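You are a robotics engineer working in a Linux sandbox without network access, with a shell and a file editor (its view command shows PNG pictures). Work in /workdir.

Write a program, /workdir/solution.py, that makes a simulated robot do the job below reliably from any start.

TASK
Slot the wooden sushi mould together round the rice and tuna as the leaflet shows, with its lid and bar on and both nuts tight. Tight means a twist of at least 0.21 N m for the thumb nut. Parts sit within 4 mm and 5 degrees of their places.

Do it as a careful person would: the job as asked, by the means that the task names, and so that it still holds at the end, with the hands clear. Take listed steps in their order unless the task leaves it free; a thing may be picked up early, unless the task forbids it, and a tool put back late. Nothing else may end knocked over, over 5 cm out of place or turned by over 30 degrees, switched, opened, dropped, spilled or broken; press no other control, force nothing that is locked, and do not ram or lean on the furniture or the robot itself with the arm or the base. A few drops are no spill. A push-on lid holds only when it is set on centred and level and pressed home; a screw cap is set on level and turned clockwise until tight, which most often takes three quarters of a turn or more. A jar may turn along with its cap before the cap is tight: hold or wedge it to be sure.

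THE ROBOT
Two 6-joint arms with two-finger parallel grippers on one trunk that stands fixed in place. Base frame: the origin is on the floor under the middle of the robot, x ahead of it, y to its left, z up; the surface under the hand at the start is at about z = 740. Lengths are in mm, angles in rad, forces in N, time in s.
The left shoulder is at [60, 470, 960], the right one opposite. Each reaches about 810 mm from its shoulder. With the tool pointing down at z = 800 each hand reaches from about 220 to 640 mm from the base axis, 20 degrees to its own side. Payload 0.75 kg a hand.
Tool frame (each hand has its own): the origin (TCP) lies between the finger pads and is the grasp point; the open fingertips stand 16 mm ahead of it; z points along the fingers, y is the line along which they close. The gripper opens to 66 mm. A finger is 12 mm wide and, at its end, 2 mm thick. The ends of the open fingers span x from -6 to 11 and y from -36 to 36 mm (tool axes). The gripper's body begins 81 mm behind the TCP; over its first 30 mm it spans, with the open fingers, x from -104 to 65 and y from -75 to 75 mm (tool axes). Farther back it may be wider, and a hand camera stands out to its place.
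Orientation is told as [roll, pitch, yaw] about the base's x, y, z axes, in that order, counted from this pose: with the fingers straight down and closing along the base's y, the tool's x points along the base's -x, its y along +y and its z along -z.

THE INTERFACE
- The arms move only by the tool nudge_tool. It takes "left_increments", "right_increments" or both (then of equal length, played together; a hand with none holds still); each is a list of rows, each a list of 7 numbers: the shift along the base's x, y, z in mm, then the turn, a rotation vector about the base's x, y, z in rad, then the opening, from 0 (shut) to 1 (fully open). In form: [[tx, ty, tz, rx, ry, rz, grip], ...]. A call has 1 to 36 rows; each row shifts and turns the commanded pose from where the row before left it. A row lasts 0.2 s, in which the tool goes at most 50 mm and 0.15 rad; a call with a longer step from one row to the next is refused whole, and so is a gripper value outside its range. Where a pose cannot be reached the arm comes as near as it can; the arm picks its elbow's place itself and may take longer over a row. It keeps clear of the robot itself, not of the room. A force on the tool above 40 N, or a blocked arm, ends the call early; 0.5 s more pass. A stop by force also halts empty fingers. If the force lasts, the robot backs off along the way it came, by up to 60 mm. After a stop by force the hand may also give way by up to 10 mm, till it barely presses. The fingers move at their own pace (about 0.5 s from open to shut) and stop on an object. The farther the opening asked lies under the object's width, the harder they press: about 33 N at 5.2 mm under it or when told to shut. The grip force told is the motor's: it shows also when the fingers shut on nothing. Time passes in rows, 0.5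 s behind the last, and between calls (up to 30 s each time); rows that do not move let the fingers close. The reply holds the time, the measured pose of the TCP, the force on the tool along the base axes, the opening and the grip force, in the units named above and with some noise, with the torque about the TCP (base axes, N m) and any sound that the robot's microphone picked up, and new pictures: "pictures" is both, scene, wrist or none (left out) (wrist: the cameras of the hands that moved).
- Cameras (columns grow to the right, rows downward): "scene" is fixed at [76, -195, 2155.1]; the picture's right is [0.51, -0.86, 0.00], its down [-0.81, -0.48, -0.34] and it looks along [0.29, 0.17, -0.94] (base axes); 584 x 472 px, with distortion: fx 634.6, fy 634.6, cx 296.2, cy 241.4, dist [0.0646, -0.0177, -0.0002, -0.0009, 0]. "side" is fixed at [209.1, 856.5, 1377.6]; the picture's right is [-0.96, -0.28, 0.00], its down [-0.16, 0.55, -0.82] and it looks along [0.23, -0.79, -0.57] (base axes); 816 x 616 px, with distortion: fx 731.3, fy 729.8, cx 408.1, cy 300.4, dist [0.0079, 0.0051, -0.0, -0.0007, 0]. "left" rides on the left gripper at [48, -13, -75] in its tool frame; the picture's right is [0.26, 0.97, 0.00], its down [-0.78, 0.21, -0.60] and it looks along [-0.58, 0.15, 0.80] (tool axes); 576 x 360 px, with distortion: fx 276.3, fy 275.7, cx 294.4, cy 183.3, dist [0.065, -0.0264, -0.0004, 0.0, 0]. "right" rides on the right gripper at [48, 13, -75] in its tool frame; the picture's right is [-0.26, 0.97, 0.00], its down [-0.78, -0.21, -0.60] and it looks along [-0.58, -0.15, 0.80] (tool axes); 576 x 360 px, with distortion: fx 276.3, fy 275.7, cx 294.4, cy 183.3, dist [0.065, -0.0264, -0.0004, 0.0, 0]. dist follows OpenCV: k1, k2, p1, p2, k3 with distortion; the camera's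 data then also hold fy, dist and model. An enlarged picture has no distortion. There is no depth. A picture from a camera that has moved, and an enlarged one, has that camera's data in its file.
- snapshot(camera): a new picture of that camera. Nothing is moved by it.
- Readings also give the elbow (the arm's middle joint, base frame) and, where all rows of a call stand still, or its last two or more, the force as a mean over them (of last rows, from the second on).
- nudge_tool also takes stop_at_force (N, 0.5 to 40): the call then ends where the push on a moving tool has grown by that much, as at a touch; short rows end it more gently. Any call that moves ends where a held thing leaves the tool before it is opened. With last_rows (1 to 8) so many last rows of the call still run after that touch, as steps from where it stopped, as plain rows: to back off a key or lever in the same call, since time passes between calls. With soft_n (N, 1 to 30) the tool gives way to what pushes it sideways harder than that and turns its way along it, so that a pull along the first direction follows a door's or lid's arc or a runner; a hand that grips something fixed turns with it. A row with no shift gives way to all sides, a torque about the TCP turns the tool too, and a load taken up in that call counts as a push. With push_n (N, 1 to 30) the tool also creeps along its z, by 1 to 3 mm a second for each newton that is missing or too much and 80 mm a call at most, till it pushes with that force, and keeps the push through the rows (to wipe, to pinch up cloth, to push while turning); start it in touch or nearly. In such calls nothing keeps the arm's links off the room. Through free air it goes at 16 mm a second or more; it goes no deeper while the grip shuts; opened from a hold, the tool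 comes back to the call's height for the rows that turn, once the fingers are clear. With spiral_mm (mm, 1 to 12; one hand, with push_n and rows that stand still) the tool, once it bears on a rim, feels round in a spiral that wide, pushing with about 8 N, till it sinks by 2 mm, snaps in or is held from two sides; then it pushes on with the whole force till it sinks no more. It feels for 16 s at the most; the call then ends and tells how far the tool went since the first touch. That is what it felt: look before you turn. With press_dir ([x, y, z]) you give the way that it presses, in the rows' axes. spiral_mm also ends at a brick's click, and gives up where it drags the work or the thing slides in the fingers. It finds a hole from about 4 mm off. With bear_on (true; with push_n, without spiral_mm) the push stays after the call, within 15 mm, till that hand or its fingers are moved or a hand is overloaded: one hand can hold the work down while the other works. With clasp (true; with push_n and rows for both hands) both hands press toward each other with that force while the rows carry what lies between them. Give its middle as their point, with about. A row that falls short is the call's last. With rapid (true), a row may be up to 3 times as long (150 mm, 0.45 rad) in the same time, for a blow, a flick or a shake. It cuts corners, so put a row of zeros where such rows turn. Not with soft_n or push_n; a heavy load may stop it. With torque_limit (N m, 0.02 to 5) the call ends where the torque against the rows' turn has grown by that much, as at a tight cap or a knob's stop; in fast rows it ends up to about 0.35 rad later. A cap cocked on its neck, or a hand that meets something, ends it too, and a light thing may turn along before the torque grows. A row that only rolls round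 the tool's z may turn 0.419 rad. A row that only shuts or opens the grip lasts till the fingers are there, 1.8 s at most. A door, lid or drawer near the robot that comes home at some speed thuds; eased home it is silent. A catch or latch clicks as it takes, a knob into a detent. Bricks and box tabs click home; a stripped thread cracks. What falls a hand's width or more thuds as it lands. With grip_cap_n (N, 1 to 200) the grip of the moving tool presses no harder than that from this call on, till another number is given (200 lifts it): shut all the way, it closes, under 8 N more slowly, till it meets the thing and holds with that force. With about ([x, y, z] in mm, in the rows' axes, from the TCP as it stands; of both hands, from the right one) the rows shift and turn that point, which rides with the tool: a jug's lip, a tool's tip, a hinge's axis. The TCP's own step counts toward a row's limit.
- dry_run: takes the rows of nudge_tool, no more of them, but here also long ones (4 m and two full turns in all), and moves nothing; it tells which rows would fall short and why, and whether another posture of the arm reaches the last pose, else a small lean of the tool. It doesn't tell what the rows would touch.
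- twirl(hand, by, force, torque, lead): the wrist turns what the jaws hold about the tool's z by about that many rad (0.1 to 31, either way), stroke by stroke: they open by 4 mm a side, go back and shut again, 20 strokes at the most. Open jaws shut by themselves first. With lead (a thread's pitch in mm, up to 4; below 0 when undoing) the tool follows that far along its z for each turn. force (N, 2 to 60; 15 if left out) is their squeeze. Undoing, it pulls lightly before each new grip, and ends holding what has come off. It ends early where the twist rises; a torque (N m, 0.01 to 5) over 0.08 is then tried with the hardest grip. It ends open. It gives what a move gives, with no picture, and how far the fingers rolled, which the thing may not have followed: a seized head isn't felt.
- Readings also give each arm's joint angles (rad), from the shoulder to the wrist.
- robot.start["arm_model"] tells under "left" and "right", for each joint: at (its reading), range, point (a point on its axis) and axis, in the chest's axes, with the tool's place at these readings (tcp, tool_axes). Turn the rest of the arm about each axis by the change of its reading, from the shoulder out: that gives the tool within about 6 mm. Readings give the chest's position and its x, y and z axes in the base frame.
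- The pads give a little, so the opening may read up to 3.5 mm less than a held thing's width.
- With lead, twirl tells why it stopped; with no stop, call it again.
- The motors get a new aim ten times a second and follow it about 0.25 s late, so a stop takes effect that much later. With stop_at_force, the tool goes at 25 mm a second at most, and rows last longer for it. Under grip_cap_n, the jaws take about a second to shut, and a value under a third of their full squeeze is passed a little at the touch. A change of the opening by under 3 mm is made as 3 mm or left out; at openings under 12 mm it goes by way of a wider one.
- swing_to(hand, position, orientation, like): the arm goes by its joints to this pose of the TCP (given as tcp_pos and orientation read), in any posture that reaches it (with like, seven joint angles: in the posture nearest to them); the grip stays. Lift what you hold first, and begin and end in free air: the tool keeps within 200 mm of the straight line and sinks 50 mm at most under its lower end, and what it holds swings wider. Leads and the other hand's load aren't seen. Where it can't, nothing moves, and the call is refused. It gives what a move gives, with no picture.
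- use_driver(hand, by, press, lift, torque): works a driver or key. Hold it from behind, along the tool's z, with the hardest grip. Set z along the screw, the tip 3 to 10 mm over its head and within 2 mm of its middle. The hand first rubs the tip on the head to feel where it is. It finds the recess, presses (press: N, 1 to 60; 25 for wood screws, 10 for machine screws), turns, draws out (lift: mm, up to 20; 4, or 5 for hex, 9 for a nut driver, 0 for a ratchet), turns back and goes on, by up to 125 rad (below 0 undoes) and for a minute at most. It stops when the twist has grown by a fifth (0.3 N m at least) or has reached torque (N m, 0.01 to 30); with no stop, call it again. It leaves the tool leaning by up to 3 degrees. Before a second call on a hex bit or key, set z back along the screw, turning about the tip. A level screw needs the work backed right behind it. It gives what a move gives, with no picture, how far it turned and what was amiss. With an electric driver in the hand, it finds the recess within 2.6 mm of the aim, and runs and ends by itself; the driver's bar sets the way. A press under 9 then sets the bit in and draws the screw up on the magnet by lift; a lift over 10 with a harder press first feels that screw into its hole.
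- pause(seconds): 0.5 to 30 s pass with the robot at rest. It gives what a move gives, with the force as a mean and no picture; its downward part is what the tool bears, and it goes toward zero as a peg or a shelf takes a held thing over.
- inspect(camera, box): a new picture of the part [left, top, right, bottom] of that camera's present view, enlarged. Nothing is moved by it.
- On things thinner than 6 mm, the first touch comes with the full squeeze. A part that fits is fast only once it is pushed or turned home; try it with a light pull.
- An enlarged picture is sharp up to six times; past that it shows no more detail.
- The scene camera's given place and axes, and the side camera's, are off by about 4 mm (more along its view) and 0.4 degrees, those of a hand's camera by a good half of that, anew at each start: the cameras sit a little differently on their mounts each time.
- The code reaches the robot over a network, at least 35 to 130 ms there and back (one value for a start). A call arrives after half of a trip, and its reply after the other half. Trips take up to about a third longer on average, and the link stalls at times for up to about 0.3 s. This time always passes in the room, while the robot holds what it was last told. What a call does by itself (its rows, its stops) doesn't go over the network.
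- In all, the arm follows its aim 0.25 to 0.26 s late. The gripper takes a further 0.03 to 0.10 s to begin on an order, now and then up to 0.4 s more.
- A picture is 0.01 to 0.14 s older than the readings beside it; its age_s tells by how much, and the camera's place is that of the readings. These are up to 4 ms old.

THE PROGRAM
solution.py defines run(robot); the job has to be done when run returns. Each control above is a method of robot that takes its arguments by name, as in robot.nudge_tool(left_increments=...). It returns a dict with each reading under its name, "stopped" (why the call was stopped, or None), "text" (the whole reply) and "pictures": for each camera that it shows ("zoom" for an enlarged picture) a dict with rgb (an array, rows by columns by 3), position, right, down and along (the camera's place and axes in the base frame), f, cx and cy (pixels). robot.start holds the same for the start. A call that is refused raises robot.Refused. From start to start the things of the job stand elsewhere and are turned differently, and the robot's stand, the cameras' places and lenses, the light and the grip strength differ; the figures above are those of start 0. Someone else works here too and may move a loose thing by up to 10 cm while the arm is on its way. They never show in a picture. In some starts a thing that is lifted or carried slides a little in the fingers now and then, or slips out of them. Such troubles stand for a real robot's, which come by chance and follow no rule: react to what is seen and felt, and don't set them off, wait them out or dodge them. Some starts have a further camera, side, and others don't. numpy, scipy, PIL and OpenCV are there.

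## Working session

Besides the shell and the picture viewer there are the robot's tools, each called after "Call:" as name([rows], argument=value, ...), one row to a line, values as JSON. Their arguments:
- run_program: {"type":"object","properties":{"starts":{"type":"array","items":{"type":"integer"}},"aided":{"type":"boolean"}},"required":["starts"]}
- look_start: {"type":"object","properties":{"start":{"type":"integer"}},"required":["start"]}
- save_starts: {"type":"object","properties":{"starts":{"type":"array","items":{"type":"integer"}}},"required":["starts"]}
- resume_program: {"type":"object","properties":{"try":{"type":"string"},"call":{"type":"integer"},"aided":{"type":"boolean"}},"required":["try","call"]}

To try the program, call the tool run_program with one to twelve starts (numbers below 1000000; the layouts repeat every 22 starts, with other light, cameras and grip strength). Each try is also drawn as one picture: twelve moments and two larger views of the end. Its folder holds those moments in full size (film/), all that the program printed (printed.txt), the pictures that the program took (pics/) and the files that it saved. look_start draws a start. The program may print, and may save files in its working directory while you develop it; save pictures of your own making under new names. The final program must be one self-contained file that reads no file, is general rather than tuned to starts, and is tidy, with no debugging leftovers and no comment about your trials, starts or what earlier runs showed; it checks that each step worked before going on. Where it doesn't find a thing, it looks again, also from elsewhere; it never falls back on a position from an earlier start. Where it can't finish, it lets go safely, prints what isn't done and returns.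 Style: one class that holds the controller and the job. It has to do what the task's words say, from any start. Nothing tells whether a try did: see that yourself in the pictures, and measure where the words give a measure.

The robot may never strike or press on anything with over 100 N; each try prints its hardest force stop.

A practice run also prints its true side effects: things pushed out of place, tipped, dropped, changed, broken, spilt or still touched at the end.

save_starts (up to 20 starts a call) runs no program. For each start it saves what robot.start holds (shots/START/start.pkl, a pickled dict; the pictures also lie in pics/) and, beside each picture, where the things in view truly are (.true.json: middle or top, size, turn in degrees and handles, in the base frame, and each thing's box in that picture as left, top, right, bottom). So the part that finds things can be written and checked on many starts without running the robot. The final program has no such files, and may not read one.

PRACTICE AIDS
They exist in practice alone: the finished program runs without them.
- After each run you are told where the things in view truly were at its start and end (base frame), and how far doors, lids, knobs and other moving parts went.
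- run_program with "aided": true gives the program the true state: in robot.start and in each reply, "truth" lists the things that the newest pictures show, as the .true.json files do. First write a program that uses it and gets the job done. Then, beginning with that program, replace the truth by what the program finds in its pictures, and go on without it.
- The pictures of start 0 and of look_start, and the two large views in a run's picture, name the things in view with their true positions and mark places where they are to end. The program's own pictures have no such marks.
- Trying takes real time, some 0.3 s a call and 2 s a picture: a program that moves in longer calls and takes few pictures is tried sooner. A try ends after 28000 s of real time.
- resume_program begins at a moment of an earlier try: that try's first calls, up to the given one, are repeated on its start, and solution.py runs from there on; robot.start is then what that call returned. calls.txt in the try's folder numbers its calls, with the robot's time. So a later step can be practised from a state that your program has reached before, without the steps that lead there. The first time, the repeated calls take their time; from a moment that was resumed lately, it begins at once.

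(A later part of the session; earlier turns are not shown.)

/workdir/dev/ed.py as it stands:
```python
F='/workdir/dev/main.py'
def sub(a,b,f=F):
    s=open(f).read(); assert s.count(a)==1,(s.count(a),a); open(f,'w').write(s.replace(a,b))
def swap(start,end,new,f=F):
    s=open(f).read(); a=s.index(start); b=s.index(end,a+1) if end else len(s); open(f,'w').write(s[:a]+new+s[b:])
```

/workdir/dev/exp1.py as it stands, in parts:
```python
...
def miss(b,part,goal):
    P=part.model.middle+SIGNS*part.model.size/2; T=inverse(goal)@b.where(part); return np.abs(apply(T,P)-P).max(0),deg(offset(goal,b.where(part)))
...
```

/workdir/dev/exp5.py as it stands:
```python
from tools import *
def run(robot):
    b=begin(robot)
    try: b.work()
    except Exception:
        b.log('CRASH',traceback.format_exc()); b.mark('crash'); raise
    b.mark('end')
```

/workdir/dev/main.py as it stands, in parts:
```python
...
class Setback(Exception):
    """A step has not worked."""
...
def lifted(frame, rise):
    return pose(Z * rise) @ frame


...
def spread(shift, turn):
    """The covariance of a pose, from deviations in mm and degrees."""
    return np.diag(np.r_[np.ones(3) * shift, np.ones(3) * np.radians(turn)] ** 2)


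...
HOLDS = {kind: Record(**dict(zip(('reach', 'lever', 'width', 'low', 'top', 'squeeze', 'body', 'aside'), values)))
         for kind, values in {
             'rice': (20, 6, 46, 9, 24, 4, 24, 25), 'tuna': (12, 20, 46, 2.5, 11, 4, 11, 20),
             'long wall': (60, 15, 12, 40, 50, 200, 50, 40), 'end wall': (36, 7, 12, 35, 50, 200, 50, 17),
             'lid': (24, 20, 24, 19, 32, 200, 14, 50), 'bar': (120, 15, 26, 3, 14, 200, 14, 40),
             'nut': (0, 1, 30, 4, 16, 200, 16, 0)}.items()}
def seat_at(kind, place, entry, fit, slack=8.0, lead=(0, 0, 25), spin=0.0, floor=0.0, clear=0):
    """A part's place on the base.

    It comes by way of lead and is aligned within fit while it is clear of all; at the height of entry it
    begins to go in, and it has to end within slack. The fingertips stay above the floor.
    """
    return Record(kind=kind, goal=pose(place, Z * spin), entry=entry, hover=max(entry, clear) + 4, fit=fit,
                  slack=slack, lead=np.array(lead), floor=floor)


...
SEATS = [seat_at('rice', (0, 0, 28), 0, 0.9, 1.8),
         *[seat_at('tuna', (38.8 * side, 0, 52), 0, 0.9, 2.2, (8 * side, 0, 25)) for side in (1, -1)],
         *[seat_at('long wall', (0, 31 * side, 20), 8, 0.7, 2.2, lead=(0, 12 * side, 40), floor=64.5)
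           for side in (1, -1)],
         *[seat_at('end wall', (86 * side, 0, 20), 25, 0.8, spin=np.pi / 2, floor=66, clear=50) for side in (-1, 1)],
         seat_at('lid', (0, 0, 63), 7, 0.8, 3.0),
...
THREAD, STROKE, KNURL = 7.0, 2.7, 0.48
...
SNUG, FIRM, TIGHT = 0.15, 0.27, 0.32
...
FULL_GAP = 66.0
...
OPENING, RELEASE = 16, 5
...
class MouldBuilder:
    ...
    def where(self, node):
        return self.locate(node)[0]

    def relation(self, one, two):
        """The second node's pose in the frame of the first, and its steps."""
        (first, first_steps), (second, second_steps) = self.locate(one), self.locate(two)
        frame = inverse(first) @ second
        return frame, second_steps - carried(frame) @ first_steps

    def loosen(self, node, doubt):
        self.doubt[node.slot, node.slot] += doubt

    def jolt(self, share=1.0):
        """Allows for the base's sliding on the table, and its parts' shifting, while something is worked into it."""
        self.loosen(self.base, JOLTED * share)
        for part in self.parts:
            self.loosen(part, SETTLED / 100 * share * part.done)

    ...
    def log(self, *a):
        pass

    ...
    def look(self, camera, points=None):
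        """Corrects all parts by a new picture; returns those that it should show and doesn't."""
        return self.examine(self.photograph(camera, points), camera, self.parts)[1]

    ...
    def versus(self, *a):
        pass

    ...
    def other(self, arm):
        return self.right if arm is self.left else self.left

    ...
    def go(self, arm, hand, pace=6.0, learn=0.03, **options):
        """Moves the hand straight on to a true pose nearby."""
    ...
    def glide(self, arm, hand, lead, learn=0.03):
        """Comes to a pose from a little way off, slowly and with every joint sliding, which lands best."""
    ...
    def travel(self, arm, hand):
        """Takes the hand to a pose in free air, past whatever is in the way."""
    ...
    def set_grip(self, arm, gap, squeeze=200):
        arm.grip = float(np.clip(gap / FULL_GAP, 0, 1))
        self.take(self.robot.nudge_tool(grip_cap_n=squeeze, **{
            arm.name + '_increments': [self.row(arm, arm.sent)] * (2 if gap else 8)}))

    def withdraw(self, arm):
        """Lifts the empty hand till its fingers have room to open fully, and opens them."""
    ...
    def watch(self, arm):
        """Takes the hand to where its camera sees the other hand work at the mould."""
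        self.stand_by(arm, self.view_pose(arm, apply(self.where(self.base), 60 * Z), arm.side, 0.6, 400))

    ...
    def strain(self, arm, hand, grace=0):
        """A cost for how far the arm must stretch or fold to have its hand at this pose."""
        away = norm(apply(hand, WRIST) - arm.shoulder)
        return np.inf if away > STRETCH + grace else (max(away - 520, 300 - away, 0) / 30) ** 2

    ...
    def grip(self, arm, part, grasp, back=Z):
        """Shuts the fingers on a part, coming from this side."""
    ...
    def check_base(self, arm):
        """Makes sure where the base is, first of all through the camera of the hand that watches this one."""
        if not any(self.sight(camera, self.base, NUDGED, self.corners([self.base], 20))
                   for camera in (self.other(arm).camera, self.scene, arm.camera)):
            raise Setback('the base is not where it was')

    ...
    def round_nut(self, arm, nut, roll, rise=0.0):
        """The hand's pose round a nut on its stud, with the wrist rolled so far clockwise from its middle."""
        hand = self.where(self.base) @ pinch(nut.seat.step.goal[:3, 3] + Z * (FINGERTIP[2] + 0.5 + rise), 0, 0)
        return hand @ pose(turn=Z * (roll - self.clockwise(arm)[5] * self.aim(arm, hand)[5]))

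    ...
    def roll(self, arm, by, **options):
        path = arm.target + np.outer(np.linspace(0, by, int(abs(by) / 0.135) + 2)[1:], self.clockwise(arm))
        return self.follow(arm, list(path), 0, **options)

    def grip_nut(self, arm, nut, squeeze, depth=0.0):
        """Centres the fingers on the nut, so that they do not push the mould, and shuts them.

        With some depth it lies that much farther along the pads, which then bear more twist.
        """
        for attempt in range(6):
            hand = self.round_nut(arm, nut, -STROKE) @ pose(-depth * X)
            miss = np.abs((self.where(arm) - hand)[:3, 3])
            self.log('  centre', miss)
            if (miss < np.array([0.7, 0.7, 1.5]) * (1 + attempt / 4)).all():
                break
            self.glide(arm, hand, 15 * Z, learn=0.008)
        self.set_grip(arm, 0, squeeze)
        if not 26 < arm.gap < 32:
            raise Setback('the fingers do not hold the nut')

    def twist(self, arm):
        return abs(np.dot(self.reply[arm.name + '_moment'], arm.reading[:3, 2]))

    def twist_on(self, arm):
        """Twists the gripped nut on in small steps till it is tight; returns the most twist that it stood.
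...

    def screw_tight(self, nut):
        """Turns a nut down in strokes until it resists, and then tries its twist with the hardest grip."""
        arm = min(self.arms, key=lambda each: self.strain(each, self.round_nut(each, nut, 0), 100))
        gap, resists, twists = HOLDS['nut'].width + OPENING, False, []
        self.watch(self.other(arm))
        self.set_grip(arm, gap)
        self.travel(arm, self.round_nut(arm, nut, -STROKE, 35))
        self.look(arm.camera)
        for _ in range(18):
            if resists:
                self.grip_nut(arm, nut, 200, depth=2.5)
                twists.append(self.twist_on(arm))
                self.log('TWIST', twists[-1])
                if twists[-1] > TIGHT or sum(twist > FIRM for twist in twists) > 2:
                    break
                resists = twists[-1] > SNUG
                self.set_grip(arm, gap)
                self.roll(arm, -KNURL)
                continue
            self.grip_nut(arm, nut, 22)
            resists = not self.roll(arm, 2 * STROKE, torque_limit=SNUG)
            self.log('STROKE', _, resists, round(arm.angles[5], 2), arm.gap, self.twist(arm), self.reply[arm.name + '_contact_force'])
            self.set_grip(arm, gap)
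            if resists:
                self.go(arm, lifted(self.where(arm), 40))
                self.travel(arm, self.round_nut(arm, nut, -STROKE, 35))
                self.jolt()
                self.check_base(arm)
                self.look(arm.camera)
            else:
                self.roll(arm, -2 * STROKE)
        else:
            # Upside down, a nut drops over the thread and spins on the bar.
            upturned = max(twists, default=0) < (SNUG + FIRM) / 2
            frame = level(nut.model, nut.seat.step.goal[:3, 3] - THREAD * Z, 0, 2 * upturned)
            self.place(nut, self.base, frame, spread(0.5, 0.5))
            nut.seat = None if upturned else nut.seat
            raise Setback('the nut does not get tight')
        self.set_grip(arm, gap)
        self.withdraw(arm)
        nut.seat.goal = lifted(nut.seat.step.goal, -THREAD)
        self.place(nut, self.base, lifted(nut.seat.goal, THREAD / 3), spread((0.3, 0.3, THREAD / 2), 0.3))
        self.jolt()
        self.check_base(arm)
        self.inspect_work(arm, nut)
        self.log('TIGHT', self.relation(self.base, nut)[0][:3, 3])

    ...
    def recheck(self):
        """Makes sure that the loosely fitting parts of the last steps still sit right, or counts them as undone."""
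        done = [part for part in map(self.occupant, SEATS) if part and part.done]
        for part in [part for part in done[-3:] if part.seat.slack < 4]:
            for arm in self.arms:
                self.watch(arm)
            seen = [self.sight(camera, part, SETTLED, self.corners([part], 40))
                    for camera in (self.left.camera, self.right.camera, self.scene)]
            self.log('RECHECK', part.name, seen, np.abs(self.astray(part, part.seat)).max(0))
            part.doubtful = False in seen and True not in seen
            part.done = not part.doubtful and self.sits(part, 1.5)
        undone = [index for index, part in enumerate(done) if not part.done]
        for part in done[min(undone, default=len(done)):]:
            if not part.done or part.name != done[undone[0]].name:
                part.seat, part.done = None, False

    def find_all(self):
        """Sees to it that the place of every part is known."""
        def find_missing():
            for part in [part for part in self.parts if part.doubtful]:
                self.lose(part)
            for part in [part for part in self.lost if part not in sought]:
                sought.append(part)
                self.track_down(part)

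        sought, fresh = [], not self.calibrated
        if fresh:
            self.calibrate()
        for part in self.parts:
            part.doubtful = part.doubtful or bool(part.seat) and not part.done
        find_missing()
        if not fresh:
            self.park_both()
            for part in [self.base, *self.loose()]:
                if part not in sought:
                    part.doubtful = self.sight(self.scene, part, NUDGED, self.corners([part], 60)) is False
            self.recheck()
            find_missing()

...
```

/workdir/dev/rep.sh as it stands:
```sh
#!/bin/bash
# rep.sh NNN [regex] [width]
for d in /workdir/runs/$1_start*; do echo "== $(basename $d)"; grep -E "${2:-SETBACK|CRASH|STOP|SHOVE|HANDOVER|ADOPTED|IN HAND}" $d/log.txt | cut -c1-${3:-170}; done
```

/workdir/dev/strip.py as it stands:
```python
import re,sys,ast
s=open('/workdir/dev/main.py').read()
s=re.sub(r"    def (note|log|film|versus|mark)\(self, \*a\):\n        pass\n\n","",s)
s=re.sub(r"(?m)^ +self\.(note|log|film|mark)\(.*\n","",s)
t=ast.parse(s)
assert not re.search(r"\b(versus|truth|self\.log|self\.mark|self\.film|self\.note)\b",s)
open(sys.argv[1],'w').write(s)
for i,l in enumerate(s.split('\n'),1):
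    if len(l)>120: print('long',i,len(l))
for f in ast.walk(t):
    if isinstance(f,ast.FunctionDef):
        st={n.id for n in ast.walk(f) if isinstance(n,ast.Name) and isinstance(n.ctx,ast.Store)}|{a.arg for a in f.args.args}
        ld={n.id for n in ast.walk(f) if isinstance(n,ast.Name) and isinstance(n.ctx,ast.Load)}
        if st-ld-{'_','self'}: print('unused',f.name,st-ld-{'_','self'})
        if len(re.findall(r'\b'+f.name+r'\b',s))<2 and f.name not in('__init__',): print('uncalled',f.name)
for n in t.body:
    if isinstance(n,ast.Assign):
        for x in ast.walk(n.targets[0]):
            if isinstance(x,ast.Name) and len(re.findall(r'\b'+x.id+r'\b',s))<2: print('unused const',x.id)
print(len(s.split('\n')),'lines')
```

View /tmp/m.png

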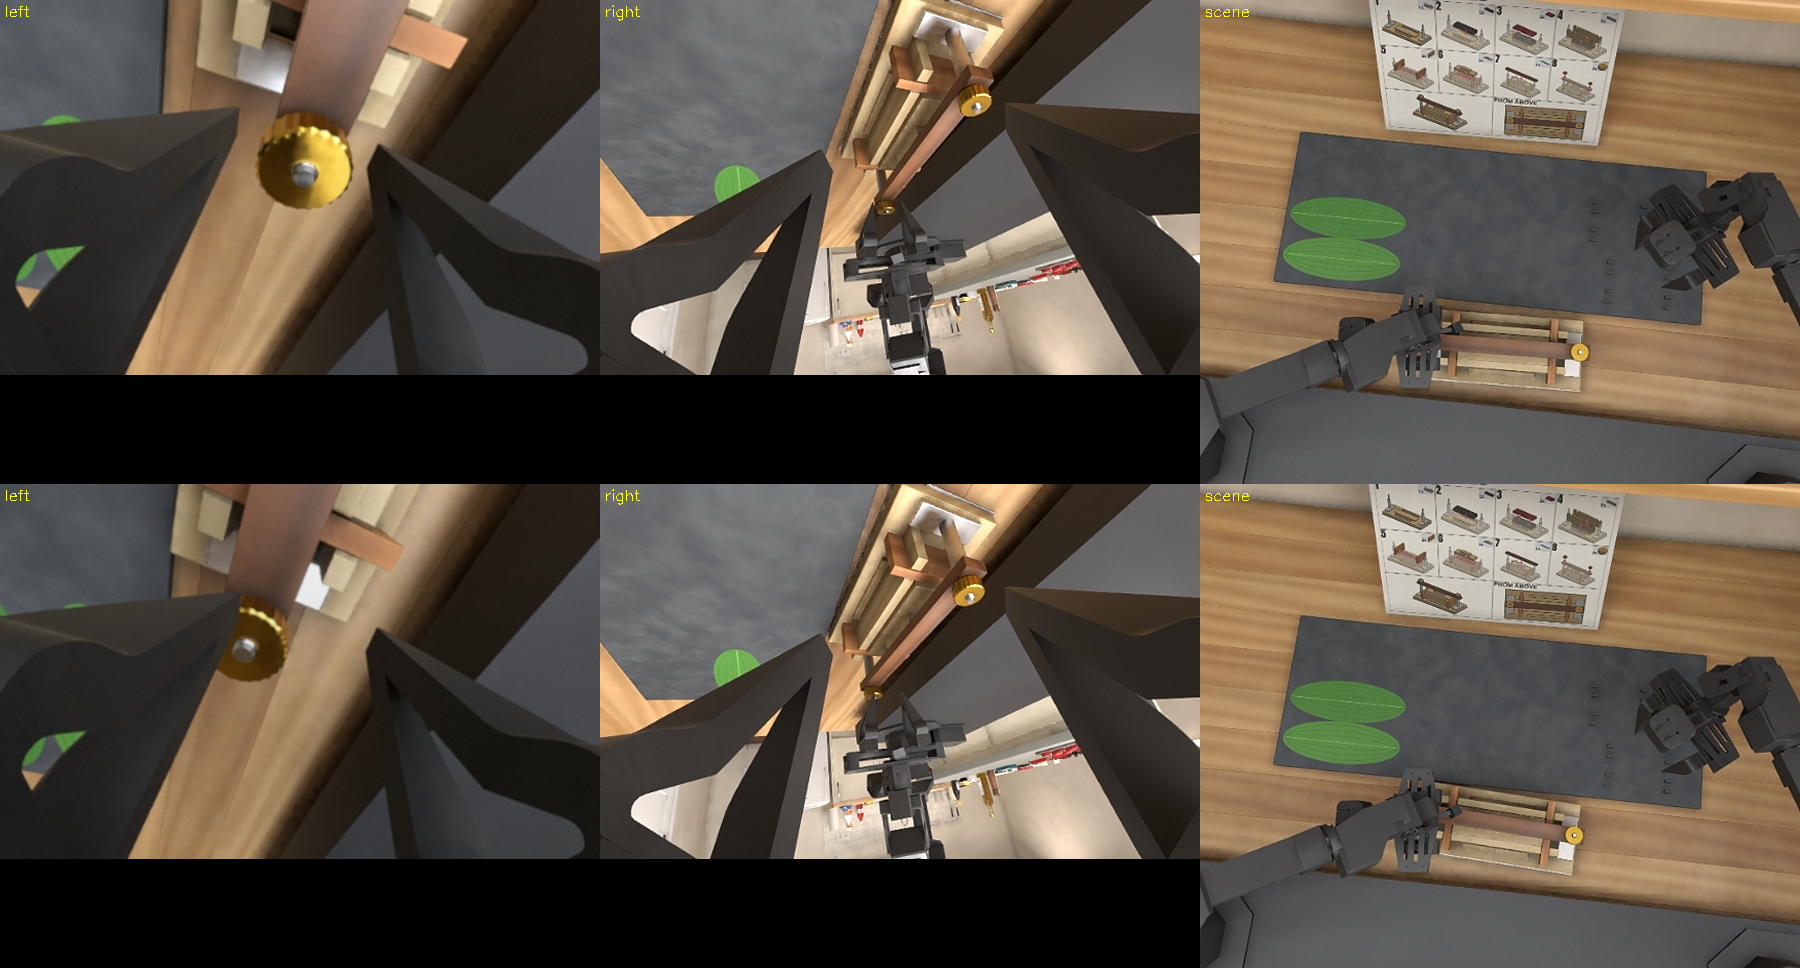

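```bash
cat > /workdir/solution.py <<'EOF'
import numpy as np, cv2
def run(robot):
    r=robot.start
    print(*[r['left_'+k] for k in ('tcp_pos','orientation','contact_force','finger_gap')])
    s=robot.snapshot(camera='left'); cv2.imwrite('left.png',s['pictures']['left']['rgb'][:,:,::-1])
EOF
```

```text
(no output)
```

Call:
resume_program(try="047_start228", call=974)

```text
start 228: the program ran to its end; ended at 1893 s after 1 calls; force stops 0; side effects: press nut0 is still touched; picture: runs/050_start228/film.png
truly, at the start (base frame, mm): mould base middle [419.0, 37.0, 815.0], turned 105.0 degrees; rice bar middle [432.0, 462.0, 752.0], turned 169.0 degrees; tuna slice middle [570.0, 251.0, 754.0], turned 7.0 degrees; tuna slice middle [473.0, 293.0, 754.0], turned 86.0 degrees; long wall middle [392.0, -260.0, 774.0], turned -90.0 degrees; long wall middle [447.0, -260.0, 774.0], turned -90.0 degrees; end wall middle [507.0, -215.0, 774.0], turned -90.0 degrees; end wall middle [562.0, -215.0, 774.0], turned -90.0 degrees; mould lid middle [579.0, 374.0, 765.0], turned 89.0 degrees; clamp bar middle [567.0, 20.0, 756.0], turned -90.0 degrees; thumb nut middle [627.0, -291.0, 757.0], turned -18.0 degrees; thumb nut middle [519.0, -418.0, 748.0], turned -67.0 degrees; black cutting board middle [507.0, 20.0, 748.0], turned -90.0 degrees
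truly, at the end (base frame, mm): mould base middle [275.0, -21.0, 806.0], turned 91.0 degrees; rice bar middle [276.0, -22.0, 780.0], turned -88.0 degrees; long wall middle [244.0, -22.0, 785.0], turned 92.0 degrees; long wall middle [306.0, -20.0, 785.0], turned -89.0 degrees; end wall middle [277.0, -107.0, 785.0], turned -179.0 degrees; end wall middle [273.0, 65.0, 785.0], turned -178.0 degrees; mould lid middle [274.0, -21.0, 819.0], turned 92.0 degrees; clamp bar middle [275.0, -21.0, 843.0], turned -88.0 degrees; thumb nut middle [272.0, 105.0, 860.0], turned 10.0 degrees; thumb nut middle [278.0, -147.0, 858.0], turned 20.0 degrees; black cutting board middle [507.0, 20.0, 748.0], turned -90.0 degrees
[275.2, 111.4, 868.5] [-0.012, -0.04, 2.563] [2.4, -3.1, 0.4] 28.6
```

Call:
resume_program(try="047_start228", call=977)

```text
start 228: the program ran to its end; ended at 1903 s after 1 calls; force stops 0; side effects: press nut0 is still touched; picture: runs/051_start228/film.png
truly, at the start (base frame, mm): mould base middle [419.0, 37.0, 815.0], turned 105.0 degrees; rice bar middle [432.0, 462.0, 752.0], turned 169.0 degrees; tuna slice middle [570.0, 251.0, 754.0], turned 7.0 degrees; tuna slice middle [473.0, 293.0, 754.0], turned 86.0 degrees; long wall middle [392.0, -260.0, 774.0], turned -90.0 degrees; long wall middle [447.0, -260.0, 774.0], turned -90.0 degrees; end wall middle [507.0, -215.0, 774.0], turned -90.0 degrees; end wall middle [562.0, -215.0, 774.0], turned -90.0 degrees; mould lid middle [579.0, 374.0, 765.0], turned 89.0 degrees; clamp bar middle [567.0, 20.0, 756.0], turned -90.0 degrees; thumb nut middle [627.0, -291.0, 757.0], turned -18.0 degrees; thumb nut middle [519.0, -418.0, 748.0], turned -67.0 degrees; black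 cutting board middle [507.0, 20.0, 748.0], turned -90.0 degrees
truly, at the end (base frame, mm): mould base middle [285.0, -13.0, 806.0], turned 87.0 degrees; long wall middle [254.0, -11.0, 785.0], turned 87.0 degrees; long wall middle [316.0, -14.0, 785.0], turned -93.0 degrees; end wall middle [281.0, -98.0, 785.0], turned 177.0 degrees; end wall middle [290.0, 73.0, 785.0], turned 177.0 degrees; mould lid middle [284.0, -12.0, 819.0], turned 87.0 degrees; clamp bar middle [286.0, -13.0, 843.0], turned -93.0 degrees; thumb nut middle [291.0, 113.0, 860.0], turned -1.0 degrees; thumb nut middle [279.0, -138.0, 858.0], turned 16.0 degrees; black cutting board middle [507.0, 20.0, 748.0], turned -90.0 degrees
[257.9, 99.4, 869.2] [0.028, -0.023, 1.59] [-4.3, -5.5, -3.8] 46.2
```

```bash
cd /workdir; cp dev/clean_v046.py solution.py
```

```text
(no output)
```

```bash
cd /workdir/dev; cat > e.py <<'EOF'
from ed import *
sub('''slack=slack, lead=np.array(lead), floor=floor)''','''slack=slack, lead=np.array(lead), floor=floor, threaded=False)''')
sub('''            if (miss < np.array([0.7, 0.7, 1.5]) * (1 + attempt / 4)).all():
                break
            self.glide(arm, hand, 15 * Z, learn=0.008)
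''','''            if (miss < np.array([0.7, 0.7, 1.5]) * (1 + attempt / 4)).all():
                break
            if attempt > 1 and miss[2] > 5:
                raise Setback('the fingers do not get round the nut')
            self.glide(arm, hand, 15 * Z, learn=0.008)
''')
swap('''    def screw_tight(self, nut):''','''        else:
            # Upside down, a nut''','''    def screw_tight(self, nut):
        """Turns a nut down in strokes until it resists, and then tries its twist with the hardest grip.

        The open fingers roll back high over the nut, where they cannot catch on the bar.
        """
        arm = min(self.arms, key=lambda each: self.strain(each, self.round_nut(each, nut, 0), 100))
        gap, resists, twists = HOLDS['nut'].width + OPENING, False, []
        self.watch(self.other(arm))
        self.set_grip(arm, gap)
        for _ in range(18):
            self.travel(arm, self.round_nut(arm, nut, -STROKE, 35))
            self.check_base(arm)
            self.look(arm.camera)
            self.log('  over', self.relation(self.base, nut)[0][:3, 3], self.versus(self.base), self.versus(nut))
            if resists:
                self.grip_nut(arm, nut, 200, depth=2.5)
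                twists.append(self.twist_on(arm))
                self.log('TWIST', twists[-1])
                resists = twists[-1] > SNUG
            else:
                self.grip_nut(arm, nut, 22)
                resists = not self.roll(arm, 2 * STROKE, torque_limit=SNUG)
                self.log('STROKE', _, resists, round(arm.angles[5], 2), arm.gap, self.twist(arm), self.reply[arm.name + '_contact_force'], self.relation(self.base, arm)[0][:3, 3])
            nut.seat.threaded = True
            self.set_grip(arm, gap)
            self.go(arm, lifted(self.where(arm), 40))
            self.loosen(nut, spread((0, 0, 1.5), 0))
            self.jolt(0.2)
            if max(twists, default=0) > TIGHT or sum(twist > FIRM for twist in twists) > 2:
                break
''')
sub('''            raise Setback('the nut does not get tight')
        self.set_grip(arm, gap)
        self.withdraw(arm)
''','''            raise Setback('the nut does not get tight')
        self.set_grip(arm, FULL_GAP)
''')
sub('''            part.doubtful = part.doubtful or bool(part.seat) and not part.done
''','''            part.doubtful = part.doubtful or bool(part.seat) and not (part.done or part.seat.threaded)
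''')
sub('''        """Makes sure that the loosely fitting parts of the last steps still sit right, or counts them as undone."""
        done = [part for part in map(self.occupant, SEATS) if part and part.done]
''','''        """Makes sure that the loosely fitting parts of the last steps still sit right, or counts them as undone.

        Once the bar is on, they are caged.
        """
        done = [part for part in map(self.occupant, SEATS) if part and part.done]
        if any(part.name == 'bar' for part in done):
            return
''')
EOF
python e.py; sed -n '/def screw_tight/,/taking stock/p' main.py | cut -c1-130; cat > /workdir/solution.py <<'EOF'
import sys; sys.path.insert(0,'/workdir/dev')
from exp5 import run
EOF
```

```text
    def screw_tight(self, nut):
        """Turns a nut down in strokes until it resists, and then tries its twist with the hardest grip.

        The open fingers roll back high over the nut, where they cannot catch on the bar.
        """
        arm = min(self.arms, key=lambda each: self.strain(each, self.round_nut(each, nut, 0), 100))
        gap, resists, twists = HOLDS['nut'].width + OPENING, False, []
        self.watch(self.other(arm))
        self.set_grip(arm, gap)
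        for _ in range(18):
            self.travel(arm, self.round_nut(arm, nut, -STROKE, 35))
            self.check_base(arm)
            self.look(arm.camera)
            self.log('  over', self.relation(self.base, nut)[0][:3, 3], self.versus(self.base), self.versus(nut))
            if resists:
                self.grip_nut(arm, nut, 200, depth=2.5)
                twists.append(self.twist_on(arm))
                self.log('TWIST', twists[-1])
                resists = twists[-1] > SNUG
            else:
                self.grip_nut(arm, nut, 22)
                resists = not self.roll(arm, 2 * STROKE, torque_limit=SNUG)
                self.log('STROKE', _, resists, round(arm.angles[5], 2), arm.gap, self.twist(arm), self.reply[arm.name + '_contact_
            nut.seat.threaded = True
            self.set_grip(arm, gap)
            self.go(arm, lifted(self.where(arm), 40))
            self.loosen(nut, spread((0, 0, 1.5), 0))
            self.jolt(0.2)
            if max(twists, default=0) > TIGHT or sum(twist > FIRM for twist in twists) > 2:
                break
        else:
            # Upside down, a nut drops over the thread and spins on the bar.
            upturned = max(twists, default=0) < (SNUG + FIRM) / 2
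            frame = level(nut.model, nut.seat.step.goal[:3, 3] - THREAD * Z, 0, 2 * upturned)
            self.place(nut, self.base, frame, spread(0.5, 0.5))
            nut.seat = None if upturned else nut.seat
            raise Setback('the nut does not get tight')
        self.set_grip(arm, FULL_GAP)
        nut.seat.goal = lifted(nut.seat.step.goal, -THREAD)
        self.place(nut, self.base, lifted(nut.seat.goal, THREAD / 3), spread((0.3, 0.3, THREAD / 2), 0.3))
        self.jolt()
        self.check_base(arm)
        self.inspect_work(arm, nut)
        self.log('TIGHT', self.relation(self.base, nut)[0][:3, 3])

    # -------------------------------------------------------------- taking stock
```

Call:
run_program(starts=[228,234,235,236,237,238,239,240], aided=true)

```text
start 228: the program ran to its end; ended at 1955 s after 1020 calls; force stops 0; side effects: none; picture: runs/052_start228/film.png
truly, at the start (base frame, mm): mould base middle [419.0, 37.0, 815.0], turned 105.0 degrees; rice bar middle [432.0, 462.0, 752.0], turned 169.0 degrees; tuna slice middle [570.0, 251.0, 754.0], turned 7.0 degrees; tuna slice middle [473.0, 293.0, 754.0], turned 86.0 degrees; long wall middle [392.0, -260.0, 774.0], turned -90.0 degrees; long wall middle [447.0, -260.0, 774.0], turned -90.0 degrees; end wall middle [507.0, -215.0, 774.0], turned -90.0 degrees; end wall middle [562.0, -215.0, 774.0], turned -90.0 degrees; mould lid middle [579.0, 374.0, 765.0], turned 89.0 degrees; clamp bar middle [567.0, 20.0, 756.0], turned -90.0 degrees; thumb nut middle [627.0, -291.0, 757.0], turned -18.0 degrees; thumb nut middle [519.0, -418.0, 748.0], turned -67.0 degrees; black cutting board middle [507.0, 20.0, 748.0], turned -90.0 degrees
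truly, at the end (base frame, mm): mould base middle [277.0, -28.0, 806.0], turned 92.0 degrees; rice bar middle [276.0, -29.0, 780.0], turned 91.0 degrees; tuna slice middle [276.0, 11.0, 797.0], turned -88.0 degrees; tuna slice middle [278.0, -66.0, 797.0], turned -88.0 degrees; long wall middle [245.0, -29.0, 785.0], turned 92.0 degrees; long wall middle [307.0, -27.0, 785.0], turned 92.0 degrees; end wall middle [279.0, -114.0, 785.0], turned -179.0 degrees; end wall middle [274.0, 58.0, 785.0], turned -178.0 degrees; mould lid middle [275.0, -28.0, 819.0], turned 92.0 degrees; clamp bar middle [277.0, -28.0, 843.0], turned -88.0 degrees; thumb nut middle [273.0, 98.0, 858.0], turned -32.0 degrees; thumb nut middle [281.0, -154.0, 858.0], turned 21.0 degrees
Setback: the tuna is not where it was.
Setback: the nut has slipped from the fingers.
Setback: the nut has slipped from the fingers.
The mould is together and both nuts are tight.

start 234: the program ran to its end; ended at 2093 s after 1060 calls; force stops 0; side effects: none; picture: runs/052_start234/film.png
truly, at the start (base frame, mm): mould base middle [397.0, 149.0, 814.0], turned 97.0 degrees; rice bar middle [373.0, 428.0, 752.0], turned 84.0 degrees; tuna slice middle [541.0, 459.0, 754.0], turned -89.0 degrees; tuna slice middle [556.0, 339.0, 754.0], turned 86.0 degrees; long wall middle [449.0, -157.0, 774.0], turned -89.0 degrees; long wall middle [504.0, -156.0, 774.0], turned -89.0 degrees; end wall middle [563.0, -110.0, 774.0], turned -89.0 degrees; end wall middle [618.0, -109.0, 774.0], turned -89.0 degrees; mould lid middle [624.0, 436.0, 765.0], turned -86.0 degrees; clamp bar middle [696.0, 267.0, 756.0], turned -87.0 degrees; thumb nut middle [618.0, -267.0, 757.0], turned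 142.0 degrees; thumb nut middle [552.0, -313.0, 748.0], turned -18.0 degrees; black cutting board middle [560.0, 125.0, 748.0], turned -89.0 degrees
truly, at the end (base frame, mm): mould base middle [334.0, -24.0, 806.0], turned 91.0 degrees; rice bar middle [335.0, -24.0, 780.0], turned -89.0 degrees; tuna slice middle [333.0, 14.0, 797.0], turned 91.0 degrees; tuna slice middle [335.0, -63.0, 797.0], turned 91.0 degrees; long wall middle [303.0, -24.0, 785.0], turned 91.0 degrees; long wall middle [365.0, -23.0, 785.0], turned -89.0 degrees; end wall middle [335.0, -110.0, 785.0], turned -179.0 degrees; end wall middle [333.0, 62.0, 785.0], turned -179.0 degrees; mould lid middle [333.0, -24.0, 819.0], turned -89.0 degrees; clamp bar middle [334.0, -24.0, 843.0], turned -88.0 degrees; thumb nut middle [331.0, 102.0, 858.0], turned -134.0 degrees; thumb nut middle [337.0, -150.0, 858.0], turned 71.0 degrees
Setback: the tuna is not where it was.
Setback: the end wall is not where it was.
The mould is together and both nuts are tight.

start 235: the program ran to its end; ended at 1885 s after 1007 calls; force stops 0; side effects: none; picture: runs/052_start235/film.png
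truly, at the start (base frame, mm): mould base middle [452.0, 20.0, 815.0], turned -90.0 degrees; rice bar middle [362.0, 354.0, 761.0], turned 153.0 degrees; tuna slice middle [494.0, 409.0, 754.0], turned 124.0 degrees; tuna slice middle [518.0, 295.0, 754.0], turned -15.0 degrees; long wall middle [392.0, -260.0, 774.0], turned -90.0 degrees; long wall middle [447.0, -260.0, 774.0], turned -90.0 degrees; end wall middle [507.0, -215.0, 774.0], turned -90.0 degrees; end wall middle [562.0, -215.0, 774.0], turned -90.0 degrees; mould lid middle [624.0, 254.0, 765.0], turned -84.0 degrees; clamp bar middle [614.0, -72.0, 756.0], turned -91.0 degrees; thumb nut middle [529.0, -332.0, 757.0], turned 42.0 degrees; thumb nut middle [628.0, -259.0, 757.0], turned 69.0 degrees; black cutting board middle [507.0, 20.0, 748.0], turned -90.0 degrees
truly, at the end (base frame, mm): mould base middle [267.0, -21.0, 806.0], turned -92.0 degrees; rice bar middle [267.0, -23.0, 780.0], turned -92.0 degrees; tuna slice middle [267.0, -61.0, 797.0], turned 88.0 degrees; tuna slice middle [269.0, 16.0, 797.0], turned 89.0 degrees; long wall middle [236.0, -21.0, 785.0], turned 89.0 degrees; long wall middle [298.0, -22.0, 785.0], turned 88.0 degrees; end wall middle [265.0, -107.0, 785.0], turned 179.0 degrees; end wall middle [269.0, 64.0, 785.0], turned 179.0 degrees; mould lid middle [267.0, -20.0, 819.0], turned -92.0 degrees; clamp bar middle [267.0, -21.0, 843.0], turned -91.0 degrees; thumb nut middle [264.0, -147.0, 858.0], turned 126.0 degrees; thumb nut middle [271.0, 105.0, 858.0], turned 153.0 degrees
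Setback: the fingers do not get round the nut.
Setback: the fingers do not get round the nut.
The mould is together and both nuts are tight.

start 236: the program ran to its end; ended at 1914 s after 995 calls; force stops 0; side effects: none; picture: runs/052_start236/film.png
truly, at the start (base frame, mm): mould base middle [370.0, 75.0, 815.0], turned 20.0 degrees; rice bar middle [350.0, 349.0, 760.0], turned -54.0 degrees; tuna slice middle [535.0, 423.0, 754.0], turned 108.0 degrees; tuna slice middle [492.0, 296.0, 754.0], turned -90.0 degrees; long wall middle [392.0, -210.0, 774.0], turned -90.0 degrees; long wall middle [447.0, -210.0, 774.0], turned -90.0 degrees; end wall middle [507.0, -165.0, 774.0], turned -90.0 degrees; end wall middle [562.0, -165.0, 774.0], turned -90.0 degrees; mould lid middle [631.0, 388.0, 765.0], turned -89.0 degrees; clamp bar middle [573.0, 133.0, 756.0], turned -91.0 degrees; thumb nut middle [607.0, -215.0, 757.0], turned -140.0 degrees; thumb nut middle [593.0, -304.0, 757.0], turned -106.0 degrees; black cutting board middle [507.0, 70.0, 748.0], turned -90.0 degrees
truly, at the end (base frame, mm): mould base middle [278.0, -23.0, 806.0], turned 89.0 degrees; rice bar middle [279.0, -22.0, 780.0], turned 89.0 degrees; tuna slice middle [279.0, -61.0, 797.0], turned -91.0 degrees; tuna slice middle [280.0, 16.0, 797.0], turned 88.0 degrees; long wall middle [247.0, -22.0, 785.0], turned 89.0 degrees; long wall middle [309.0, -23.0, 785.0], turned 89.0 degrees; end wall middle [277.0, -109.0, 785.0], turned 179.0 degrees; end wall middle [280.0, 63.0, 785.0], turned 180.0 degrees; mould lid middle [278.0, -23.0, 819.0], turned -91.0 degrees; clamp bar middle [278.0, -23.0, 843.0], turned -91.0 degrees; thumb nut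 middle [277.0, -149.0, 858.0], turned -56.0 degrees; thumb nut middle [280.0, 103.0, 858.0], turned -23.0 degrees
Setback: the lid is not where it was.
The mould is together and both nuts are tight.

start 237: the program ran to its end; ended at 2080 s after 1052 calls; force stops 0; side effects: none; picture: runs/052_start237/film.png
truly, at the start (base frame, mm): mould base middle [373.0, 47.0, 815.0], turned 6.0 degrees; rice bar middle [413.0, 457.0, 761.0], turned -21.0 degrees; tuna slice middle [542.0, 471.0, 754.0], turned 94.0 degrees; tuna slice middle [493.0, 322.0, 754.0], turned -90.0 degrees; long wall middle [391.0, -183.0, 774.0], turned -90.0 degrees; long wall middle [446.0, -184.0, 774.0], turned -90.0 degrees; end wall middle [506.0, -139.0, 774.0], turned -90.0 degrees; end wall middle [561.0, -139.0, 774.0], turned -90.0 degrees; mould lid middle [665.0, 476.0, 764.0], turned 88.0 degrees; clamp bar middle [567.0, 96.0, 756.0], turned -90.0 degrees; thumb nut middle [634.0, -285.0, 757.0], turned 158.0 degrees; thumb nut middle [656.0, -190.0, 757.0], turned 130.0 degrees; black cutting board middle [507.0, 96.0, 748.0], turned -90.0 degrees
truly, at the end (base frame, mm): mould base middle [285.0, -33.0, 806.0], turned 88.0 degrees; rice bar middle [285.0, -34.0, 780.0], turned -91.0 degrees; tuna slice middle [284.0, -70.0, 797.0], turned -91.0 degrees; tuna slice middle [286.0, 7.0, 797.0], turned 89.0 degrees; long wall middle [254.0, -32.0, 785.0], turned 88.0 degrees; long wall middle [316.0, -33.0, 785.0], turned 88.0 degrees; end wall middle [282.0, -118.0, 785.0], turned 178.0 degrees; end wall middle [288.0, 53.0, 785.0], turned 179.0 degrees; mould lid middle [284.0, -33.0, 819.0], turned -91.0 degrees; clamp bar middle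 [285.0, -33.0, 843.0], turned -91.0 degrees; thumb nut middle [282.0, -158.0, 858.0], turned -114.0 degrees; thumb nut middle [289.0, 93.0, 858.0], turned 167.0 degrees
Setback: the tuna has slipped from the fingers.
Setback: the nut has slipped from the fingers.
The mould is together and both nuts are tight.

start 238: the program ran to its end; ended at 1682 s after 899 calls; force stops 0; side effects: none; picture: runs/052_start238/film.png
truly, at the start (base frame, mm): mould base middle [444.0, 56.0, 815.0], turned -92.0 degrees; rice bar middle [367.0, 369.0, 761.0], turned -141.0 degrees; tuna slice middle [519.0, 462.0, 753.0], turned -103.0 degrees; tuna slice middle [491.0, 280.0, 754.0], turned -92.0 degrees; long wall middle [375.0, -222.0, 774.0], turned -92.0 degrees; long wall middle [430.0, -224.0, 774.0], turned -92.0 degrees; end wall middle [491.0, -181.0, 774.0], turned -92.0 degrees; end wall middle [546.0, -183.0, 774.0], turned -92.0 degrees; mould lid middle [583.0, 331.0, 765.0], turned -92.0 degrees; clamp bar middle [587.0, 91.0, 756.0], turned -100.0 degrees; thumb nut middle [627.0, -212.0, 757.0], turned 4.0 degrees; thumb nut middle [600.0, -295.0, 757.0], turned 18.0 degrees; black cutting board middle [499.0, 54.0, 748.0], turned -92.0 degrees
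truly, at the end (base frame, mm): mould base middle [270.0, -25.0, 806.0], turned -91.0 degrees; rice bar middle [270.0, -25.0, 780.0], turned 89.0 degrees; tuna slice middle [269.0, -63.0, 797.0], turned -91.0 degrees; tuna slice middle [270.0, 13.0, 797.0], turned 89.0 degrees; long wall middle [239.0, -25.0, 785.0], turned 89.0 degrees; long wall middle [301.0, -26.0, 785.0], turned 89.0 degrees; end wall middle [268.0, -111.0, 785.0], turned 179.0 degrees; end wall middle [272.0, 60.0, 785.0], turned 179.0 degrees; mould lid middle [269.0, -25.0, 819.0], turned -91.0 degrees; clamp bar middle [270.0, -26.0, 843.0], turned -91.0 degrees; thumb nut middle [272.0, 100.0, 858.0], turned 92.0 degrees; thumb nut middle [267.0, -151.0, 858.0], turned 101.0 degrees
The mould is together and both nuts are tight.

start 239: the program ran to its end; ended at 1792 s after 996 calls; force stops 1, the hardest at 45 N; side effects: none; picture: runs/052_start239/film.png
truly, at the start (base frame, mm): mould base middle [452.0, 70.0, 815.0], turned -90.0 degrees; rice bar middle [342.0, 352.0, 760.0], turned -11.0 degrees; tuna slice middle [670.0, 344.0, 752.0], turned -51.0 degrees; tuna slice middle [408.0, 265.0, 754.0], turned -162.0 degrees; long wall middle [392.0, -210.0, 774.0], turned -90.0 degrees; long wall middle [447.0, -210.0, 774.0], turned -90.0 degrees; end wall middle [507.0, -165.0, 774.0], turned -90.0 degrees; end wall middle [562.0, -165.0, 774.0], turned -90.0 degrees; mould lid middle [534.0, 447.0, 765.0], turned 27.0 degrees; clamp bar middle [605.0, 43.0, 756.0], turned 112.0 degrees; thumb nut middle [641.0, -299.0, 757.0], turned -74.0 degrees; thumb nut middle [639.0, -166.0, 757.0], turned 84.0 degrees; black cutting board middle [507.0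, 70.0, 748.0], turned -90.0 degrees; sushi mould leaflet middle [780.0, 70.0, 873.0], turned -90.0 degrees
truly, at the end (base frame, mm): mould base middle [280.0, -10.0, 806.0], turned -88.0 degrees; rice bar middle [280.0, -10.0, 780.0], turned 92.0 degrees; tuna slice middle [282.0, -48.0, 797.0], turned 92.0 degrees; tuna slice middle [280.0, 28.0, 797.0], turned -88.0 degrees; long wall middle [249.0, -11.0, 785.0], turned 92.0 degrees; long wall middle [311.0, -9.0, 785.0], turned -89.0 degrees; end wall middle [282.0, -96.0, 785.0], turned -179.0 degrees; end wall middle [278.0, 76.0, 785.0], turned -178.0 degrees; mould lid middle [279.0, -10.0, 819.0], turned -88.0 degrees; clamp bar middle [280.0, -10.0, 843.0], turned 92.0 degrees; thumb nut middle [276.0, 116.0, 858.0], turned 12.0 degrees; thumb nut middle [284.0, -136.0, 858.0], turned 174.0 degrees
Setback: the fingers do not get round the nut.
The mould is together and both nuts are tight.

start 240: the program ran to its end; ended at 1962 s after 1062 calls; force stops 0; side effects: none; picture: runs/052_start240/film.png
truly, at the start (base frame, mm): mould base middle [341.0, 135.0, 814.0], turned -72.0 degrees; rice bar middle [352.0, 476.0, 759.0], turned 57.0 degrees; tuna slice middle [516.0, 496.0, 751.0], turned -45.0 degrees; tuna slice middle [492.0, 296.0, 754.0], turned -90.0 degrees; long wall middle [392.0, -210.0, 774.0], turned -90.0 degrees; long wall middle [447.0, -210.0, 774.0], turned -90.0 degrees; end wall middle [507.0, -165.0, 774.0], turned -90.0 degrees; end wall middle [562.0, -165.0, 774.0], turned -90.0 degrees; mould lid middle [646.0, 416.0, 765.0], turned -50.0 degrees; clamp bar middle [567.0, 70.0, 756.0], turned -90.0 degrees; thumb nut middle [637.0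, -166.0, 757.0], turned 75.0 degrees; thumb nut middle [514.0, -21.0, 757.0], turned 19.0 degrees; black cutting board middle [507.0, 70.0, 748.0], turned -90.0 degrees
truly, at the end (base frame, mm): mould base middle [279.0, -22.0, 806.0], turned -90.0 degrees; rice bar middle [279.0, -24.0, 780.0], turned 90.0 degrees; tuna slice middle [279.0, -64.0, 797.0], turned -90.0 degrees; tuna slice middle [279.0, 12.0, 797.0], turned 90.0 degrees; long wall middle [248.0, -22.0, 785.0], turned 90.0 degrees; long wall middle [310.0, -22.0, 785.0], turned -90.0 degrees; end wall middle [279.0, -108.0, 785.0], turned -180.0 degrees; end wall middle [279.0, 64.0, 785.0], turned -180.0 degrees; mould lid middle [279.0, -22.0, 819.0], turned -90.0 degrees; clamp bar middle [279.0, -22.0, 843.0], turned -89.0 degrees; thumb nut middle [278.0, 104.0, 858.0], turned 158.0 degrees; thumb nut middle [280.0, -148.0, 858.0], turned 103.0 degrees
Setback: the tuna is not where it was.
The mould is together and both nuts are tight.
```

```bash
cd /workdir; cp dev/clean_v046.py solution.py; cd dev; bash rep.sh 052 "SETBACK|CRASH|STOP|SHOVE|HANDOVER|ADOPTED|IN HAND|RISEN|TWIST" 130
```

```text
== 052_start228
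[240] SETBACK the tuna is not where it was
[1334] STOP stopped in row 6 (right hand): the torque grew by the amount asked; the commanded pose is now the measured one [] [65.
[1358] TWIST 0.36
[1432] STOP stopped in row 1 (left hand): the held thing left the tool; the commanded pose is now the measured one [] [0.0, 66.1] 
[1432] SETBACK the nut has slipped from the fingers
[1512] STOP stopped in row 24 (left hand): the held thing left the tool; the commanded pose is now the measured one [] [0.0, 66.1]
[1512] SETBACK the nut has slipped from the fingers
[1867] STOP stopped in row 4 (left hand): the torque grew by the amount asked; the commanded pose is now the measured one [] [28.6
[1930] TWIST 0.36
== 052_start234
[269] SETBACK the tuna is not where it was
[805] SETBACK the end wall is not where it was
[1645] STOP stopped in row 5 (right hand): the torque grew by the amount asked; the commanded pose is now the measured one [] [65.
[1674] TWIST 0.35
[2017] STOP stopped in row 3 (left hand): the torque grew by the amount asked; the commanded pose is now the measured one [] [28.5
[2067] TWIST 0.35
== 052_start235
[1284] STOP stopped in row 7 (right hand): the torque grew by the amount asked; the commanded pose is now the measured one [] [66.
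[1330] TWIST 0.33
[1685] STOP stopped in row 4 (left hand): the torque grew by the amount asked; the commanded pose is now the measured one [] [28.7
[1697] SETBACK the fingers do not get round the nut
[1750] STOP stopped in row 3 (left hand): the torque grew by the amount asked; the commanded pose is now the measured one [] [28.6
[1763] SETBACK the fingers do not get round the nut
[1812] STOP stopped in row 3 (left hand): the torque grew by the amount asked; the commanded pose is now the measured one [] [28.7
[1862] TWIST 0.36
== 052_start236
[888] SETBACK the lid is not where it was
[1464] STOP stopped in row 3 (right hand): the torque grew by the amount asked; the commanded pose is now the measured one [] [65.
[1500] TWIST 0.35
[1842] STOP stopped in row 4 (left hand): the torque grew by the amount asked; the commanded pose is now the measured one [] [28.7
[1890] TWIST 0.34
== 052_start237
[148] STOP stopped in row 4 (left hand): the held thing left the tool; the commanded pose is now the measured one [] [0.0, 16.6] [
[266] STOP stopped in row 8 (left hand): the held thing left the tool; the commanded pose is now the measured one [] [23.2, 65.6] 
[266] SETBACK the tuna has slipped from the fingers
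[894] SHOVE lid left [701.8 478.  784.9] [ 0.4 -0.  -0.9] [-55.   0.   0.] [ 6.  -0.1 14.8]
[1202] STOP stopped in row 1 (right hand): the held thing left the tool; the commanded pose is now the measured one [] [65.8, 0.0]
[1202] SETBACK the nut has slipped from the fingers
[1594] STOP stopped in row 5 (right hand): the torque grew by the amount asked; the commanded pose is now the measured one [] [65.
[1635] TWIST 0.38
[2007] STOP stopped in row 19 (left hand): the held thing left the tool; the commanded pose is now the measured one [] [1.3, 66.0]
[2055] TWIST 0.34
== 052_start238
[1245] STOP stopped in row 3 (right hand): the torque grew by the amount asked; the commanded pose is now the measured one [] [66.
[1281] TWIST 0.32
[1632] STOP stopped in row 3 (left hand): the torque grew by the amount asked; the commanded pose is now the measured one [] [28.4
[1657] TWIST 0.32
== 052_start239
[894] STOP stopped in row 12 (right hand): the force on the tool passed its limit at 45 N (the readings are from after the stop); 
[1246] STOP stopped in row 4 (right hand): the torque grew by the amount asked; the commanded pose is now the measured one [] [66.
[1317] TWIST 0.33
[1666] STOP stopped in row 3 (left hand): the torque grew by the amount asked; the commanded pose is now the measured one [] [28.6
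[1678] SETBACK the fingers do not get round the nut
[1724] STOP stopped in row 3 (left hand): the torque grew by the amount asked; the commanded pose is now the measured one [] [28.6
[1768] TWIST 0.32
== 052_start240
[404] SETBACK the tuna is not where it was
[1442] STOP stopped in row 4 (right hand): the torque grew by the amount asked; the commanded pose is now the measured one [] [66.
[1512] TWIST 0.31
[1543] TWIST 0.34
[1894] STOP stopped in row 3 (left hand): the torque grew by the amount asked; the commanded pose is now the measured one [] [28.5
[1938] TWIST 0.39
```

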